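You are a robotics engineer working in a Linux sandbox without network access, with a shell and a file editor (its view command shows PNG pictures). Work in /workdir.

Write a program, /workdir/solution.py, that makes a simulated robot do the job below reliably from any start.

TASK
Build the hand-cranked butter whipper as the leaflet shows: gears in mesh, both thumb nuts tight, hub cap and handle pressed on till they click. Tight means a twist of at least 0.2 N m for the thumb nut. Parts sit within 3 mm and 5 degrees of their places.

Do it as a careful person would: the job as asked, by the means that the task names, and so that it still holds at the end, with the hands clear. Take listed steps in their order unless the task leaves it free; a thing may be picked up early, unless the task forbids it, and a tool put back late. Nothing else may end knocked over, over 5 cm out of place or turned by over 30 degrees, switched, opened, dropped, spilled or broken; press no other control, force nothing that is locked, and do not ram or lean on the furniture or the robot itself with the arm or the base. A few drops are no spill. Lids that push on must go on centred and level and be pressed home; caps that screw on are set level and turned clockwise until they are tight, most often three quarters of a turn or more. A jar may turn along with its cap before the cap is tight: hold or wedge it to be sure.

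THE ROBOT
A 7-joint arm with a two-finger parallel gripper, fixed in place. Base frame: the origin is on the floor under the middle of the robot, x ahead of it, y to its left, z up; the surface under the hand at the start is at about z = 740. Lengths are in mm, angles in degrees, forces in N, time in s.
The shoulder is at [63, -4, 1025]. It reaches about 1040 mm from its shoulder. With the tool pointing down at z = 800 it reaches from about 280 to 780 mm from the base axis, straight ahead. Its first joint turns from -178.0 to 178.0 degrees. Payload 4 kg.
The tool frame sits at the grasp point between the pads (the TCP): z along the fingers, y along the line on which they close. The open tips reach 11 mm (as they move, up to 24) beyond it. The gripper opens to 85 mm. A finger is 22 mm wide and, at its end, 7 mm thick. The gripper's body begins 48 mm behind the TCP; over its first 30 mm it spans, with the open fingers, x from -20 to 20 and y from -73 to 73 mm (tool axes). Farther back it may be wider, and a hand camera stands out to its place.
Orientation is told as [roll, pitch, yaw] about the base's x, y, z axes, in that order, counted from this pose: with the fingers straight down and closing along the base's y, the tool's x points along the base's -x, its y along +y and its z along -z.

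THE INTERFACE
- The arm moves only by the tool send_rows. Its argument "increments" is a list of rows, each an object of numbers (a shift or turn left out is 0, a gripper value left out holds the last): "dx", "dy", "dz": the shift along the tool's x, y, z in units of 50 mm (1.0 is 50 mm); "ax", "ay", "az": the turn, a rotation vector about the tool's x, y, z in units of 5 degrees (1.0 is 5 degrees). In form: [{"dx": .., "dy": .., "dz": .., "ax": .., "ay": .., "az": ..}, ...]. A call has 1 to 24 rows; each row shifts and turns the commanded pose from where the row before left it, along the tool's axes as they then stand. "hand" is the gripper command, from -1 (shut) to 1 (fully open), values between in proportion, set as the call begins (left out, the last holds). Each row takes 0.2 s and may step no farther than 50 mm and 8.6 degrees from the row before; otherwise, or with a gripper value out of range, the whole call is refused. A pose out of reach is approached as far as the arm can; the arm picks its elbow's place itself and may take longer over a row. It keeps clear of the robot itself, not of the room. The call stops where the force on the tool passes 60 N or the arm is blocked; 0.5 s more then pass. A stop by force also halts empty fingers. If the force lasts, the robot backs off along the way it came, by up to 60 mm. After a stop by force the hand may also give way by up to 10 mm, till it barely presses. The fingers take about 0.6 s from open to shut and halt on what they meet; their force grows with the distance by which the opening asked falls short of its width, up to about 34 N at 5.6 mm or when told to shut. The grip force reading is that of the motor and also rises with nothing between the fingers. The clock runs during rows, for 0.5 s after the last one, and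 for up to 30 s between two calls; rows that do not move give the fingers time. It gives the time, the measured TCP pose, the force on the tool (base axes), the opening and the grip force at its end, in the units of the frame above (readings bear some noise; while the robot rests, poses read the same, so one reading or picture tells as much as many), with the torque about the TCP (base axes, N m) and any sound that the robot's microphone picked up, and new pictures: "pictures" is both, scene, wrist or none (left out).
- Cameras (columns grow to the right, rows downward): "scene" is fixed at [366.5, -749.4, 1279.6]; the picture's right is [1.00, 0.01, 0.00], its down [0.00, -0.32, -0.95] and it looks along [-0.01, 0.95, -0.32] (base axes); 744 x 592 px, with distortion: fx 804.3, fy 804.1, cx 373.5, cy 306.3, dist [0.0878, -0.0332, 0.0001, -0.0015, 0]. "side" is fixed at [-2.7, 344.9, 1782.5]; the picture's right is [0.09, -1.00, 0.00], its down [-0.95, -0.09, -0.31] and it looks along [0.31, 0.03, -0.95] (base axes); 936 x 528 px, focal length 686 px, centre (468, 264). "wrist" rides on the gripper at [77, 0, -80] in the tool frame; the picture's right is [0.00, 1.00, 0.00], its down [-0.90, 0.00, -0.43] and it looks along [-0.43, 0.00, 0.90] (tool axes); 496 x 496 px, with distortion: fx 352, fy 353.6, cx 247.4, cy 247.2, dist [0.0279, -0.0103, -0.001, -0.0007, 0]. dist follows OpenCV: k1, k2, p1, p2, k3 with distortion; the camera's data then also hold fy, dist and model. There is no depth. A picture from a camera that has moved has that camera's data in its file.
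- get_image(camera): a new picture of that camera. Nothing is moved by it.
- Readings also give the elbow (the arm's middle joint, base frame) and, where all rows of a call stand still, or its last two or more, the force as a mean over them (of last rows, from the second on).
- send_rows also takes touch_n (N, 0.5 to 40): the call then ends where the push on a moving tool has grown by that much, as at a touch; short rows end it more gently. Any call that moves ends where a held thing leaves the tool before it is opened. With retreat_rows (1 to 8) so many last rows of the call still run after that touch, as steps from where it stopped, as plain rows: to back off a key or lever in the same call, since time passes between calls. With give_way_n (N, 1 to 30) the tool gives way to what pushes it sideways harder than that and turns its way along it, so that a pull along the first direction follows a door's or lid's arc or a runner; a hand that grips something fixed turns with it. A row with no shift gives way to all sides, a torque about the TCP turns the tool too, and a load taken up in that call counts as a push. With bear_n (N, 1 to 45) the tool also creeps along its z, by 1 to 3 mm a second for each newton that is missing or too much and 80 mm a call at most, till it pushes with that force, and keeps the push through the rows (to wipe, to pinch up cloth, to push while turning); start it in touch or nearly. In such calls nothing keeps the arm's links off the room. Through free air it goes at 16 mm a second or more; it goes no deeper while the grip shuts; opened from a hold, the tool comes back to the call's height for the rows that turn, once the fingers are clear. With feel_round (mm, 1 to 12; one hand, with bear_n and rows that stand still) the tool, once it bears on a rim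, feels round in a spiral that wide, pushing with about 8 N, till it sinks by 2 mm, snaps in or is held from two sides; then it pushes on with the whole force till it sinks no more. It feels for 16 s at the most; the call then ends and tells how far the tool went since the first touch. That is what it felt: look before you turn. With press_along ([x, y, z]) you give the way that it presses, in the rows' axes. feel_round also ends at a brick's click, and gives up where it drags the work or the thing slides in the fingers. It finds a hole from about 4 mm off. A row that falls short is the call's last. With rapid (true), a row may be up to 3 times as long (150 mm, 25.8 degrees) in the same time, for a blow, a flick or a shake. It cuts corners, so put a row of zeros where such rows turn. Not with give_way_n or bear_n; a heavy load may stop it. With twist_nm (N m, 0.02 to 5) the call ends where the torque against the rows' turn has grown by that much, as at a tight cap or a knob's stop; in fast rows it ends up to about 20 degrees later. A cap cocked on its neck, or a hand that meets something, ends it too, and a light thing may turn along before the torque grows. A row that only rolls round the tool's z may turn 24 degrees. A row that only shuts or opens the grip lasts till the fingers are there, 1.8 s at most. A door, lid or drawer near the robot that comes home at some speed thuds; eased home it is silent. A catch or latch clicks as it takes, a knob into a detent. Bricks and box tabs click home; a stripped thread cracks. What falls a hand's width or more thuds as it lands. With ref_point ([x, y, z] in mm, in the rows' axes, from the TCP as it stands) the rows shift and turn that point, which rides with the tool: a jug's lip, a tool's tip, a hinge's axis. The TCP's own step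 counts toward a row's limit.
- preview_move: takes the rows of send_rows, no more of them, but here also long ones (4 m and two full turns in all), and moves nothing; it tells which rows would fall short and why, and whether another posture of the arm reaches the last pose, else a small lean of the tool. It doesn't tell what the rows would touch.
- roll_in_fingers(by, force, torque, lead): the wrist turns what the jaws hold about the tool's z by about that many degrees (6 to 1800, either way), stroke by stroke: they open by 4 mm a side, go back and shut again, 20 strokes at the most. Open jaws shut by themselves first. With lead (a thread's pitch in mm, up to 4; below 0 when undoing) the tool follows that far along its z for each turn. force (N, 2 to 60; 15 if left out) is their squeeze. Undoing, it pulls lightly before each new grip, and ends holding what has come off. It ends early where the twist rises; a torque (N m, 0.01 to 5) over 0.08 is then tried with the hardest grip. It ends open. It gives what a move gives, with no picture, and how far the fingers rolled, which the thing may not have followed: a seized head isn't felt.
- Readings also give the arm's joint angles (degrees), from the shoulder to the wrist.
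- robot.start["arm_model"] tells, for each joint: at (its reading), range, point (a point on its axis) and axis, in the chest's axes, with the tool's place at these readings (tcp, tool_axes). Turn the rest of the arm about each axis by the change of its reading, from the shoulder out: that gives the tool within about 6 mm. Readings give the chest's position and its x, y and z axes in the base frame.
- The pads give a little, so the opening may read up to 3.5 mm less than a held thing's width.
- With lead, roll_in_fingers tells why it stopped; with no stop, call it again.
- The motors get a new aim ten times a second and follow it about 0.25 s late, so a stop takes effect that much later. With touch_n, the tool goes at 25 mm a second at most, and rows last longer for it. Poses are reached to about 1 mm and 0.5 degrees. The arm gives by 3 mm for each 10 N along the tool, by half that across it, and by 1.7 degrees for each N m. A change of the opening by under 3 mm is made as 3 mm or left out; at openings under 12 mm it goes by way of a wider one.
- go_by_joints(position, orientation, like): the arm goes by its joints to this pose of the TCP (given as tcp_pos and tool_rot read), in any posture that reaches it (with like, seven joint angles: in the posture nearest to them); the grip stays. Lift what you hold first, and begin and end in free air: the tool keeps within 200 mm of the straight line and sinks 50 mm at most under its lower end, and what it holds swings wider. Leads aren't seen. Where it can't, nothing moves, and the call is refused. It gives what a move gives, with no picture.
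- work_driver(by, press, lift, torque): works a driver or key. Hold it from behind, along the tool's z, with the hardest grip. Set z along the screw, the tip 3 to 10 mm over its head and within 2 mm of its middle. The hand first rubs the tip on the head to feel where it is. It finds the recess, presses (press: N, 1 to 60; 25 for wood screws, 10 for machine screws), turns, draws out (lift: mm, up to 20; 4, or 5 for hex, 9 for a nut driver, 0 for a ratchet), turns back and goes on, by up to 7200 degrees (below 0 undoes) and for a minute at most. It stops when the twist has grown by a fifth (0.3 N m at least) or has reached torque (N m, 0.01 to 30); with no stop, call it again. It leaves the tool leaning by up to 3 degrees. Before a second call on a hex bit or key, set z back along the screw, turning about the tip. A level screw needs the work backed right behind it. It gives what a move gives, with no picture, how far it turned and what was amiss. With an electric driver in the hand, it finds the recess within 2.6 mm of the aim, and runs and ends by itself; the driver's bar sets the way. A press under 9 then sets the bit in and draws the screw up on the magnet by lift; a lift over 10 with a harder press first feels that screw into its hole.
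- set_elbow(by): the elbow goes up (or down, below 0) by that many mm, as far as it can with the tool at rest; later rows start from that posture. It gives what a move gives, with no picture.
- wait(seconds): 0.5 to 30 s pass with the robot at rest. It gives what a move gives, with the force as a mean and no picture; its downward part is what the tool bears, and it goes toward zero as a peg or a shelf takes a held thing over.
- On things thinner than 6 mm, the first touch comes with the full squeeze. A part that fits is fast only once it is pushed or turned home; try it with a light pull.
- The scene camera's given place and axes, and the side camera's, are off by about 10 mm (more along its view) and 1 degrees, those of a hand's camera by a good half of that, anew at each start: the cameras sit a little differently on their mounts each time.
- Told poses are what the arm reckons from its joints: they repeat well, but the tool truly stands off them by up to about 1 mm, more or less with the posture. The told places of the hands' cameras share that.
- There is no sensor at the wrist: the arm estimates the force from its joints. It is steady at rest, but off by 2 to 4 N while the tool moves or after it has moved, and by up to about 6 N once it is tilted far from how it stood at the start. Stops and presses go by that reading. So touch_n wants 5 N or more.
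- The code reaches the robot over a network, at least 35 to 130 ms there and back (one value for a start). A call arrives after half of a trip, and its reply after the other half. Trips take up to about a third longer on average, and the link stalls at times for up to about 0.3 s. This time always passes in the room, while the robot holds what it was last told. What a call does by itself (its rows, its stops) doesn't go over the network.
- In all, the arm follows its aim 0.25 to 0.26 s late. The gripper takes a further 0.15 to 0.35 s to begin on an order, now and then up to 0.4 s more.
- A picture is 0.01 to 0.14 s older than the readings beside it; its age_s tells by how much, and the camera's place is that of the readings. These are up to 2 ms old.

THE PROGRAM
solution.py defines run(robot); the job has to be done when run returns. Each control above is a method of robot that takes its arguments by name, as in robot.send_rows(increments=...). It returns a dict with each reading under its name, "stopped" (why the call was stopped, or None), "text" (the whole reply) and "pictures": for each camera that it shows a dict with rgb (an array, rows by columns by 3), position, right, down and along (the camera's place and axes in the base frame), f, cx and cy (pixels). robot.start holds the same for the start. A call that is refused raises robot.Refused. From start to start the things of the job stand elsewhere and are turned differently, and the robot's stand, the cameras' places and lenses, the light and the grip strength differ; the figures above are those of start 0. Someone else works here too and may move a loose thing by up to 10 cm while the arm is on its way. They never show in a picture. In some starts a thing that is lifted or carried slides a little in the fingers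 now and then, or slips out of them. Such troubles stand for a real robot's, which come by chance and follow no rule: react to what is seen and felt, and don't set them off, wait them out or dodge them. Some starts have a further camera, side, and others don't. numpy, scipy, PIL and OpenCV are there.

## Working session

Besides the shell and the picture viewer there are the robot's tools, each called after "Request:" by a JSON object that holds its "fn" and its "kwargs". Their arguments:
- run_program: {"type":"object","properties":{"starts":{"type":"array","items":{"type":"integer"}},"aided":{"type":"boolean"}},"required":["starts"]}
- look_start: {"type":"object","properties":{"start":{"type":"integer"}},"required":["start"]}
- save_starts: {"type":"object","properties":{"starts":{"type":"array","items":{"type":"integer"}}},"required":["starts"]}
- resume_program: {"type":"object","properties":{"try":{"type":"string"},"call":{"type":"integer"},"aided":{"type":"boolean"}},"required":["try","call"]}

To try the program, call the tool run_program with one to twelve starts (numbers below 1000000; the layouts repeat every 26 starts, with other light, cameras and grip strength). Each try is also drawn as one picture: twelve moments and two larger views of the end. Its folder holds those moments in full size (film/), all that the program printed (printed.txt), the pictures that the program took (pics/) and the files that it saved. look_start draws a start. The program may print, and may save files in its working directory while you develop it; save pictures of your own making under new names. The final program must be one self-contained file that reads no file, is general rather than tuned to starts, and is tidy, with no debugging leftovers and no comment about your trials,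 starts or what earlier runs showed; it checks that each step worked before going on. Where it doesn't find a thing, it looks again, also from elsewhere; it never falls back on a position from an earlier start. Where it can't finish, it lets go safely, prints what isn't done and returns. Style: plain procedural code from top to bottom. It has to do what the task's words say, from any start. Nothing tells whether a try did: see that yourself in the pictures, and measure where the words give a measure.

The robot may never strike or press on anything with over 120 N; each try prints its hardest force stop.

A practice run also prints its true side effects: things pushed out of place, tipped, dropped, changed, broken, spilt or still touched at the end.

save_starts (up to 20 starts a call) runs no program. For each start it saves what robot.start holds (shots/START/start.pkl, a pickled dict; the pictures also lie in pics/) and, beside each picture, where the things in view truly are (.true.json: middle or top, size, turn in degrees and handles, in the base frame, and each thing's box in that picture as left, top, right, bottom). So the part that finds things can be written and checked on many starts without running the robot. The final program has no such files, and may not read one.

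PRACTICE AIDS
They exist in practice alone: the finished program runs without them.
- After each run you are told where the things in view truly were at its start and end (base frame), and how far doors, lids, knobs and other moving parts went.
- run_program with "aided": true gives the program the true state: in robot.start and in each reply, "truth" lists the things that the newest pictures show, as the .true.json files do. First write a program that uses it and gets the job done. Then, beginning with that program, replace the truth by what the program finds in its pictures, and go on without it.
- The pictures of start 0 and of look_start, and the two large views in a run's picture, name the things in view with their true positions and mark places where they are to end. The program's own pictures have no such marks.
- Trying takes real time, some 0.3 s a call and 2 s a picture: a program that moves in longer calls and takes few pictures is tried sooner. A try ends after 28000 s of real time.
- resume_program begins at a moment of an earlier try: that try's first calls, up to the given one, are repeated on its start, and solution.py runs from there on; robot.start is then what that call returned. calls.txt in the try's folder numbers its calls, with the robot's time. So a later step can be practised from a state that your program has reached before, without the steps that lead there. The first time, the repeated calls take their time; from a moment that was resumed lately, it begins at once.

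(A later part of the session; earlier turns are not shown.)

Request:
{"fn": "run_program", "kwargs": {"starts": [0], "aided": true}}

```text
start 0: the program ran to its end; ended at 41 s after 18 calls; force stops 0; side effects: none; picture: runs/024_start0/film.png
truly, at the start (base frame, mm): whipper base middle [305.0, 546.0, 807.0], turned -129.0 degrees; whipper bowl middle [53.0, 608.0, 775.0], turned 44.0 degrees; geared lid middle [148.0, 766.0, 772.0], turned 36.0 degrees; bridge bar middle [603.0, 305.0, 755.0], turned 43.0 degrees; wire beater middle [233.0, 653.0, 780.0], turned 28.0 degrees; brass pinion middle [408.0, 498.0, 745.0], turned -136.0 degrees; blue double gear middle [287.0, 360.0, 751.0], turned 127.0 degrees; red crank gear middle [383.0, 277.0, 767.0], turned -106.0 degrees; crank arm middle [273.0, 722.0, 753.0], turned -48.0 degrees; black spacer sleeve middle [472.0, 201.0, 753.0], turned 69.0 degrees; black spacer sleeve middle [475.0, 267.0, 753.0], turned 85.0 degrees; thumb nut middle [424.0, 217.0, 746.0], turned 47.0 degrees; thumb nut middle [479.0, 398.0, 746.0], turned 141.0 degrees; black hub cap middle [517.0, 360.0, 746.0], turned 102.0 degrees; wooden crank handle middle [504.0, 481.0, 753.0], turned 101.0 degrees; bar rest middle [603.0, 305.0, 746.0], turned -47.0 degrees
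truly, at the end (base frame, mm): whipper base middle [305.0, 546.0, 807.0], turned -129.0 degrees; whipper bowl middle [53.0, 608.0, 775.0], turned 44.0 degrees; geared lid middle [148.0, 766.0, 772.0], turned 36.0 degrees; bridge bar middle [603.0, 305.0, 755.0], turned 43.0 degrees; wire beater middle [233.0, 653.0, 780.0], turned 28.0 degrees; brass pinion middle [408.0, 498.0, 745.0], turned -136.0 degrees; blue double gear middle [287.0, 360.0, 751.0], turned 127.0 degrees; red crank gear middle [383.0, 277.0, 767.0], turned -106.0 degrees; crank arm middle [273.0, 722.0, 753.0], turned -48.0 degrees; black spacer sleeve middle [472.0, 201.0, 753.0], turned 69.0 degrees; black spacer sleeve middle [475.0, 267.0, 753.0], turned 85.0 degrees; thumb nut middle [424.0, 217.0, 746.0], turned 47.0 degrees; thumb nut middle [479.0, 398.0, 746.0], turned 141.0 degrees; black hub cap middle [517.0, 360.0, 746.0], turned 102.0 degrees; wooden crank handle middle [504.0, 481.0, 753.0], turned 101.0 degrees; copper pot middle [746.0, 216.0, 784.0], turned -45.0 degrees
700 [ 0.6 -0.2  0.8] [-0.1  0.3 -0.1] [ 22.9  56.5  29.7  35.7 -24.4  91.8   8.9] False [-0.9  0.9 -0.2]
722 [-0.4  0.3  0.7] [-0.1  0.1  0.2] [ 20.   62.   29.   22.5 -25.5  98.    6. ] False [-0.7 -0.6  0.6]
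727 [0.2 0.5 0.7] [-0.1 -0.   0.1] [ 18.8  64.1  28.7  17.4 -26.  100.5   4.7] False [-1.3 -1.2  0.4]
731 [ 0.1  0.2 -0.6] [-0.   0.1  0.1] [ 17.8  66.1  28.4  12.6 -26.4 102.8   3.5] False [ 0.2 -0.1  0.4]
734 [ 0.   0.7 -0.9] [-0.   0.1  0.2] [ 16.5  68.4  28.1   6.8 -27.  105.7   2. ] False [-0.4 -1.4  1.4]
737 [-0.9 -0.4  0.1] [-0.  -0.2  0.1] [ 15.3  70.3  27.9   1.5 -27.6 108.1   0.6] False [ 0.2 -2.1  1.1]
r560 [ 0.6  0.1 -0.1] [ 0.1 -0.1  0. ] [ 30.9  40.2  31.1  70.3 -20.3  74.7  14.5] False [-0.4  0.4 -0.3]
90 [ 0.2 -0.3 -0.6] [-0.1 -0.   0. ] [19.6 38.3  9.  69.7 -5.7 72.5 94.2] False [-0.5 -1.6  1.5]
150 [0.1 0.5 0.2] [ 0.   0.  -0.1] [ 12.2  38.5  -5.3  69.3   3.5  72.4 147.5] False [-0.2 -0.1  0.8]
165 [-0.   0.2 -0.2] [ 0.   0.  -0.2] [ 10.   38.7  -9.3  69.3   6.1  72.4 160.7] False [-0.1 -1.2  0.3]
178 [-0.1  0.4 -0.2] [ 0.  -0.1  0.2] [  8.2  39.1 -12.8  69.3   8.4  72.5 172.4] False [-1.  -0.6  0.7]
back [-0.2 -0.1  0.2] [ 0.1  0.  -0.1] [ 29.7  39.7  28.6  70.4 -18.7  74.3  13.3] False [-0.4 -1.8  0.4]
[29.7, 39.7, 28.6, 70.4, -18.7, 74.3, 13.3]
r660 [0.3 0.6 0.1] [ 0.1  0.1 -0. ] [ 22.1  56.1  26.3  36.  -21.6  91.    7.9] False [-0.6 -0.8  2.4]
90 [ 0.6 -0.  -0.2] [-0.1 -0.1  0. ] [18.3 55.2 12.  36.1 -9.8 89.3 93.8] False [ 0.3 -1.4  0.1]
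150 [0.5 0.3 0.7] [ 0.2 -0.1 -0.1] [ 15.7  55.2   3.2  35.7  -2.8  89.1 151.1] False [ 0.1  0.3 -0.3]
165 [ 0.1  0.2 -0.4] [ 0.2  0.1 -0.2] [ 14.9  55.2   0.3  35.7  -0.5  89.  165.1] False [ 0.3 -0.5 -1.8]
178 [-0.1  0.2 -0.4] [ 0.3  0.1 -0.2] [ 12.4  55.6  -8.4  35.6   6.7  89.1 175.4] False [-0.6 -0.6  1.1]
back [ 0.2  0.4 -0.1] [ 0.2  0.1 -0.4] [ 20.6  55.5  20.7  36.2 -17.1  90.    6. ] False [ 0.5 -0.4 -0.5]
[20.6, 55.5, 20.7, 36.2, -17.1, 90.0, 6.0]
calls 18 pics 0 real 48 clock 40.9
```

```bash
cd /workdir; ls; cat dev/build.sh; cat dev/wrap.py; wc -l src/*.py
```

```text
__pycache__
dev
pics
runs
shots
solution.py
src
start0
tmp
#!/bin/bash
# dev/build.sh [final | extra dev files...]
cd /workdir
if [ "$1" = final ]; then cat src/*.py | grep -v '^ *dbg(' > solution.py; else cat src/*.py "$@" dev/wrap.py > solution.py; fi
python -m py_compile solution.py && wc -l solution.py


# ================================================================ DEV ONLY
import pickle, time, traceback
np.set_printoptions(precision=1, suppress=True, linewidth=170)
DEV = SimpleNamespace(shots=[], n=0, truth=[], log=open('log.txt', 'w'), t0=time.time())
NAMES={'whipper base':'base','whipper bowl':'bowl','geared lid':'lid','bridge bar':'bar','wire beater':'beater','brass pinion':'pinion','blue double gear':'blue gear','red crank gear':'red gear','crank arm':'crank','black spacer sleeve':'sleeve','thumb nut':'nut','black hub cap':'cap','wooden crank handle':'handle','whipper leaflet':'leaflet'}
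def dbg(*a):
    print(DEV.n, *[round(float(x), 2) if isinstance(x, (float, np.floating)) else x for x in a], file=DEV.log, flush=True)
_note, _look, _run = note, look, run
def note(reply):
    DEV.n += 1
    if reply.get('truth'): DEV.truth = reply['truth']
    if reply.get('stopped') and "row's line" not in reply['stopped']: dbg('   STOPPED', reply['stopped'][:110])
    if 'out of reach' in reply['text']: dbg('   REACH', [l for l in reply['text'].split('\n') if 'reach' in l][0][:150], reply['tcp_pos'], reply['joint angles'])
    if reply.get('heard'): dbg('   heard', reply['heard'])
    _note(reply)
def look(poses=(), gap=None):
    v = _look(poses, gap); r = S.reply
    d = {k: r[k] for k in ('tcp_pos', 'tool_rot', 'finger_gap', 'joint angles')}; d.update(r['pictures']['wrist'])
    d.update(tag=f'c{DEV.n}', truth=r.get('truth'), tool=v.tool, mount=S.mount, held=(S.held.name, S.held.grip) if S.held else None,
             things=[(t.name, t.pose, t.built) for t in S.things])
    d['rgb'] = cv2.imencode('.png', d['rgb'])[1]; DEV.shots.append(d); v.index = len(DEV.shots) - 1
    return v
def run(robot):
    DEV.n = -1
    try: _run(robot)
    except Exception: print(traceback.format_exc()[-1500:])
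    finally:
        pickle.dump(DEV.shots, open('shots.pkl', 'wb')); print('calls', DEV.n, 'pics', len(DEV.shots), 'real', round(time.time() - DEV.t0), 'clock', S.reply['clock'])
   92 src/10_geometry.py
  188 src/20_shapes.py
  183 src/30_vision.py
  223 src/40_finding.py
  126 src/50_motion.py
  114 src/60_planning.py
   80 src/70_survey.py
  359 src/80_building.py
 1365 total
```

```bash
cd /workdir; cat src/00*.py 2>/dev/null; cat src/10_geometry.py src/20_shapes.py
```

```text
"""Builds the hand-cranked butter whipper in the order of its leaflet.

Poses are 4 x 4 matrices in mm and degrees. A part's frame lies in the middle of its underside, z up. Parts are found
by fitting the edges of their known shapes to the wrist camera's pictures, which is calibrated anew on every run.
"""
from types import SimpleNamespace

import cv2
import numpy as np
from numpy.linalg import inv, norm
from scipy.spatial import cKDTree
from scipy.spatial.transform import Rotation

TABLE = 740.0
SHOULDER = np.array([60.0, 0.0, 1025.0])
UPPER_ARM, FOREARM, HAND_LENGTH = 420.8, 314.3, 310.0
DOWN = np.diag([-1.0, 1.0, -1.0, 1.0])  # the tool pointing down at yaw 0

S = SimpleNamespace()  # all that the program knows about the robot and the table


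class Trouble(Exception):
    """A step did not go as planned."""


# ---------------------------------------------------------------- poses

def turn(x=0.0, y=0.0, z=0.0):
    pose = np.eye(4)
    pose[:3, :3] = cv2.Rodrigues(np.radians([x, y, z]))[0]
    return pose


def at(x=0.0, y=0.0, z=0.0, yaw=0.0):
    pose = turn(z=yaw)
    pose[:3, 3] = x, y, z
    return pose


def nudge(change):
    """The pose of three shifts and a rotation vector."""
    return at(*change[:3]) @ turn(*change[3:6])


def rotvec(pose):
    return Rotation.from_matrix(pose[:3, :3]).as_rotvec(degrees=True)


def apply(pose, points):
    return points @ pose[:3, :3].T + pose[:3, 3]


def unit(vectors):
    return vectors / np.maximum(norm(vectors, axis=-1, keepdims=True), 1e-9)


def wrap(angle, period=360.0):
    return (angle + period / 2) % period - period / 2


def yaw_of(pose):
    return np.degrees(np.arctan2(pose[1, 0], pose[0, 0]))


def tilt_of(pose):
    return np.degrees(np.arccos(np.clip(pose[2, 2], -1, 1)))


def apart(a, b):
    return norm(a[:2, 3] - b[:2, 3])


def azimuth(pose):
    return np.degrees(np.arctan2(pose[1, 3] - SHOULDER[1], pose[0, 3] - SHOULDER[0]))


def radius(pose):
    return norm(pose[:2, 3] - SHOULDER[:2])


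def polar(angle, distance, z):
    """The frame at that azimuth and distance from the shoulder, with its x pointing outwards."""
    return at(*SHOULDER[:2], z, angle) @ at(distance)


def raised(pose, height):
    return at(z=height) @ pose


def spun(pose, angle, pivot):
    """The pose, turned about the vertical through the pivot's origin."""
    return at(*pivot[:3, 3], angle) @ at(*-pivot[:3, 3]) @ pose


# ---------------------------------------------------------------- shapes of the parts

def ring(radii, angles, x=0.0, y=0.0):
    return np.column_stack([x + radii * np.cos(np.radians(angles)), y + radii * np.sin(np.radians(angles))])


def circle(r, x=0.0, y=0.0):
    return ring(r, np.arange(0, 360, 5.0), x, y)


def hexagon(flats):
    return ring(flats / np.sqrt(3), np.arange(30, 390, 60.0))


def hull(*outlines):
    return cv2.convexHull(np.vstack(outlines).astype(np.float32))[:, 0].astype(float)


def teeth(count, root, tip):
    radii = np.array([root, (root + tip) / 2, tip, tip, (root + tip) / 2, root])
    sides = np.array([-1.55, -1.3, -0.65, 0.65, 1.3, 1.55])
    return np.vstack([ring(radii, k * 360 / count + np.degrees(sides / radii)) for k in range(count)])


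def lid_outline():
    ear = ring(13.0, np.arange(-90, 91, 10.0), 68)
    half = np.vstack([ear, ring(52.0, np.linspace(14.5, 165.5, 60))])
    return np.vstack([half, -half])


def along(points):
    """Points about 1 mm apart on a polyline, and its direction at each."""
    lengths = np.r_[0, np.cumsum(norm(np.diff(points, axis=0), axis=1))]
    count = max(1, round(lengths[-1]))
    where = (np.arange(count) + 0.5) * lengths[-1] / count
    spots = [np.column_stack([np.interp(where + d, lengths, c) for c in points.T]) for d in (0, -0.3, 0.3)]
    return spots[0], unit(spots[2] - spots[1])


def loop(outline, z, weight=1.0, side=1):
    """Edge rows (point, direction, way out of the solid, weight) of a level anticlockwise outline."""
    points, ways = along(np.column_stack([np.vstack([outline, outline[:1]]), np.full(len(outline) + 1, z)]))
    outs = side * np.cross(ways, [0, 0, 1]) + [0, 0, 1]
    return np.column_stack([points, ways, outs, np.full(len(points), weight)])


def piece(edges=(), flanks=(), slabs=()):
    return SimpleNamespace(edges=list(edges), flanks=list(flanks), slabs=list(slabs))


def plate(outline, z0, z1, foot=0.4):
    return piece([loop(outline, z1)] + [loop(outline, z0, foot)] * (foot > 0), slabs=[(outline, z0, z1, 1)])


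def hole(outline, z0, z1):
    return piece([loop(outline, z1, side=-1)], slabs=[(outline, z0, z1, 0)])


def lathe(profile, rims, x=0.0, y=0.0):
    """A turned solid with the profile [(r, z), ...]; rims gives the weights of the profile's sharp corners."""
    points, ways = along(np.array(profile, float))
    points, ways = points[ways[:, 1] > 0.2], ways[ways[:, 1] > 0.2]
    flanks = [[x, y, z, 0, 0, 1, r, dr / dz] for (r, z), (dr, dz) in zip(points, ways)]
    edges = [loop(circle(profile[k][0], x, y), profile[k][1], weight) for k, weight in rims.items()]
    return piece(edges, [np.array(flanks)], [(circle(r, x, y), z - 0.5, z + 0.5, 1) for r, z in points])


def wire(corners, r):
    points, ways = along(corners)
    return piece(flanks=[np.column_stack([points, ways, np.full(len(points), r), np.zeros(len(points))])])


def shape(*pieces):
    """Joins pieces into sharp edges, round flanks and a grid of solid millimetre cubes."""
    edges = np.vstack([e for p in pieces for e in p.edges])
    flanks = np.vstack([np.zeros((0, 8))] + [f for p in pieces for f in p.flanks])
    slabs = [s for p in pieces for s in p.slabs]
    corners = np.vstack([s[0] for s in slabs])
    low = np.floor(np.r_[corners.min(0), min(s[1] for s in slabs)]) - 2
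    high = np.ceil(np.r_[corners.max(0), max(s[2] for s in slabs)]) + 2
    solid = np.zeros((high - low).astype(int), bool)
    for outline, z0, z1, filled in slabs:
        fine = np.zeros((solid.shape[0] * 5, solid.shape[1] * 5), np.uint8)
        cv2.fillPoly(fine, [np.int32(np.round((outline - low[:2])[:, ::-1] * 5 - 0.5))], 1)
        solid[fine[2::5, 2::5] > 0, int(z0 - low[2] + 0.5):int(z1 - low[2] + 0.5)] = filled
    skin = solid & ~(np.roll(solid, -1, 2) & np.roll(solid, 1, 2) & np.roll(solid, 1, 0) & np.roll(solid, -1, 0)
                     & np.roll(solid, 1, 1) & np.roll(solid, -1, 1))
    wires = flanks[flanks[:, 6] < 2, :3]
    return SimpleNamespace(edges=edges, flanks=flanks, solid=solid, low=low,
                           skin=np.vstack([np.argwhere(skin) + low + 0.5, wires]))


def board(width, length, lean):
    """A sheet that stands on the x axis and leans back towards +y."""
    edges = loop(np.array([[-1, 0], [1, 0], [1, 2], [-1, 2]]) * [width / 2, length / 2], 0)
    skin = np.dstack(np.meshgrid(np.arange(-width / 2, width / 2, 3), np.arange(0, length, 3), 0.0)).reshape(-1, 3)
    slope = turn(x=90 - lean)
    edges[:, :9] = apply(slope, edges[:, :9].reshape(-1, 3)).reshape(-1, 9)
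    return SimpleNamespace(edges=edges, flanks=np.zeros((0, 8)), solid=None, skin=apply(slope, skin))


POST_X = 68.0
RED_X = 23.25
BLUE_XY = (5.0, 35.6)
CRANK_LENGTH = 49.5


def post(x):
    return lathe([(7, 14), (7, 84.3), (3.9, 84.3), (3.9, 132.5), (2.9, 134)], {1: 1, 3: 0.3, 4: 0.7}, x)


def beater_loop(angle, r, top):
    corners = [[7, 0, 2.7], [r - 4, 0, 2.7], [r, 0, 6.7], [r, 0, top - 4], [r - 4, 0, top], [5, 0, top + 4.7]]
    return wire(apply(turn(z=angle), np.array(corners, float)), 1.1)


SHAPES = {
    'base': shape(plate(hull(*[circle(23, x, y) for x in (-64.7, 64.7) for y in (-32.8, 32.8)]), 1, 13.3),
                  plate(circle(51.2), 13, 18.7, 0), hole(circle(46.7), 14, 18.7), post(-POST_X), post(POST_X)),
    'bowl': shape(lathe([(46, 0), (46, 70)], {0: 0.3, 1: 1}), hole(circle(43.6), 3, 70),
                  lathe([(3.7, 3), (3.7, 21.5), (2.3, 23)], {2: 0.3})),
    'beater': shape(lathe([(7, 0), (7, 20), (5.1, 22), (5.1, 69.5)], {3: 0.3}), plate(hexagon(7.8), 69.5, 78, 0),
                    plate(hexagon(5.2), 78, 80, 0), *[beater_loop(a, 36, 40.2) for a in (60, 180, 300)],
                    *[beater_loop(a, 27, 29.3) for a in (0, 120, 240)]),
    'lid': shape(plate(lid_outline(), 0, 6), hole(circle(5.6), 0, 6), hole(circle(4.4, -POST_X), 0, 6),
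                 hole(circle(4.4, POST_X), 0, 6),
                 lathe([(7, 6), (7, 19), (3.9, 19), (3.9, 38), (2.3, 40)], {0: 0.3, 1: 0.5, 4: 0.5}, RED_X),
                 lathe([(3.9, 6), (3.9, 29), (2.3, 31)], {0: 0.3, 2: 0.5}, *BLUE_XY)),
    'pinion': shape(plate(teeth(12, 9.3, 13.7), 0, 10), hole(hexagon(8.4), 0, 10)),
    'blue gear': shape(plate(teeth(24, 21.1, 25.5), 0, 10), plate(teeth(12, 9.3, 13.7), 10, 23, 0),
                       hole(circle(4.1), 0, 23)),
    'red gear': shape(plate(teeth(28, 25.1, 29.5), 0, 10), lathe([(9, 10), (9, 35)], {1: 0.5}),
                      plate(hexagon(13), 35, 45, 0), lathe([(3.7, 45), (3.7, 53), (2.7, 54)], {2: 0.5})),
    'sleeve': shape(lathe([(8.5, 0), (8.5, 26)], {0: 0.7, 1: 1}), hole(circle(4.3), 0, 25.3)),
    'bar': shape(plate(hull(circle(14, -POST_X), circle(14, POST_X)), 0, 6), hole(circle(9.5, RED_X), 0, 6),
                 hole(circle(4.3, -POST_X), 0, 6), hole(circle(4.3, POST_X), 0, 6)),
    'nut': shape(lathe([(13.4, 0), (13.4, 13)], {0: 0.5, 1: 1}), hole(circle(4.3), 0, 13)),
    'crank': shape(plate(hull(circle(13), circle(9, CRANK_LENGTH)), 0, 10), hole(hexagon(13.3), 0, 10),
                   lathe([(3.9, 10), (3.9, 24.5), (2.7, 26)], {0: 0.3, 2: 0.5}, CRANK_LENGTH)),
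    'cap': shape(lathe([(10, 0), (10, 10.7), (8.5, 12.3), (5, 13)], {0: 0.7, 1: 1})),
    'handle': shape(lathe([(9, 0), (9, 7.7), (13, 16.3), (13, 28.8), (8, 33.5), (5, 35)], {0: 1, 2: 0.3, 3: 0.3})),
    'leaflet': board(402, 308, 31),
    # From afar a gear's teeth blur into a circle. Its hexagon tells which tooth is which.
    'pinion blur': shape(plate(circle(12), 0, 10), hole(circle(4.4), 0, 10)),
    'blue gear blur': shape(plate(circle(24), 0, 10), plate(circle(11.5), 10, 23, 0), hole(circle(4.1), 0, 23)),
    'red gear blur': shape(plate(circle(28), 0, 10), lathe([(9, 10), (9, 35)], {1: 0.5})),
    'pinion hexagon': shape(hole(hexagon(8.4), 9, 10)),
    'red gear hexagon': shape(plate(hexagon(13), 35, 45, 0.7)),
}

# The bounds of each material's tone (brightness, redness, yellowness) against the table's.
STEEL = (-0.9, -0.08, -0.15), (0.7, 0.16, 0.33)
BRASS = (-1.3, 0.0, 0.22), (0.7, 0.55, 2.2)
BLACK = (-2.2, -0.12, -0.2), (-0.35, 0.17, 0.22)
GREEN = (-0.8, -0.7, -0.35), (0.1, -0.2, 0.1)
CREAM = (-0.25, -0.05, 0.08), (0.8, 0.2, 0.55)
BLUE = (-1.4, -0.55, -1.1), (0.1, -0.03, -0.2)
RED = (-1.3, 0.5, 0.25), (0.2, 1.5, 1.2)
WOOD = (-0.9, 0.22, 0.3), (0.1, 0.52, 0.85)
PAPER = (-0.25, -0.05, 0.0), (0.7, 0.12, 0.2)

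LYING = at(z=13) @ turn(y=90) @ at(z=-17.5)
ON_REST = at(z=12)


def kind(tones, period, stances=(at(),), turns=(0,), teeth=0):
    """period: the turn after which it looks the same (0 if round); turns: those after which it looks much the same."""
    return SimpleNamespace(tones=np.array(tones), period=period, stances=stances, turns=turns, teeth=teeth)


KINDS = {
    'base': kind(GREEN, 180),
    'bowl': kind(STEEL, 0),
    'beater': kind(STEEL, 120, turns=(0, 60)),
    'lid': kind(CREAM, 360, (at(), ON_REST), (0, 180)),
    'pinion': kind(BRASS, 60, turns=np.arange(0, 30, 7.5), teeth=12),
    'blue gear': kind(BLUE, 30, turns=np.arange(0, 30, 3.75), teeth=24),
    'red gear': kind(RED, 180, turns=np.arange(0, 12, 3.2), teeth=28),
    'sleeve': kind(BLACK, 0),
    'bar': kind(STEEL, 360, (at(), ON_REST), (0, 180)),
    'nut': kind(BRASS, 0),
    'crank': kind(STEEL, 360, (at(-22),)),
    'cap': kind(BLACK, 0),
    'handle': kind(WOOD, 0, (LYING, at()), (0, 40, 140, 180, 220, 320)),
    'leaflet': kind(PAPER, 360, (at(z=2),)),
}
```

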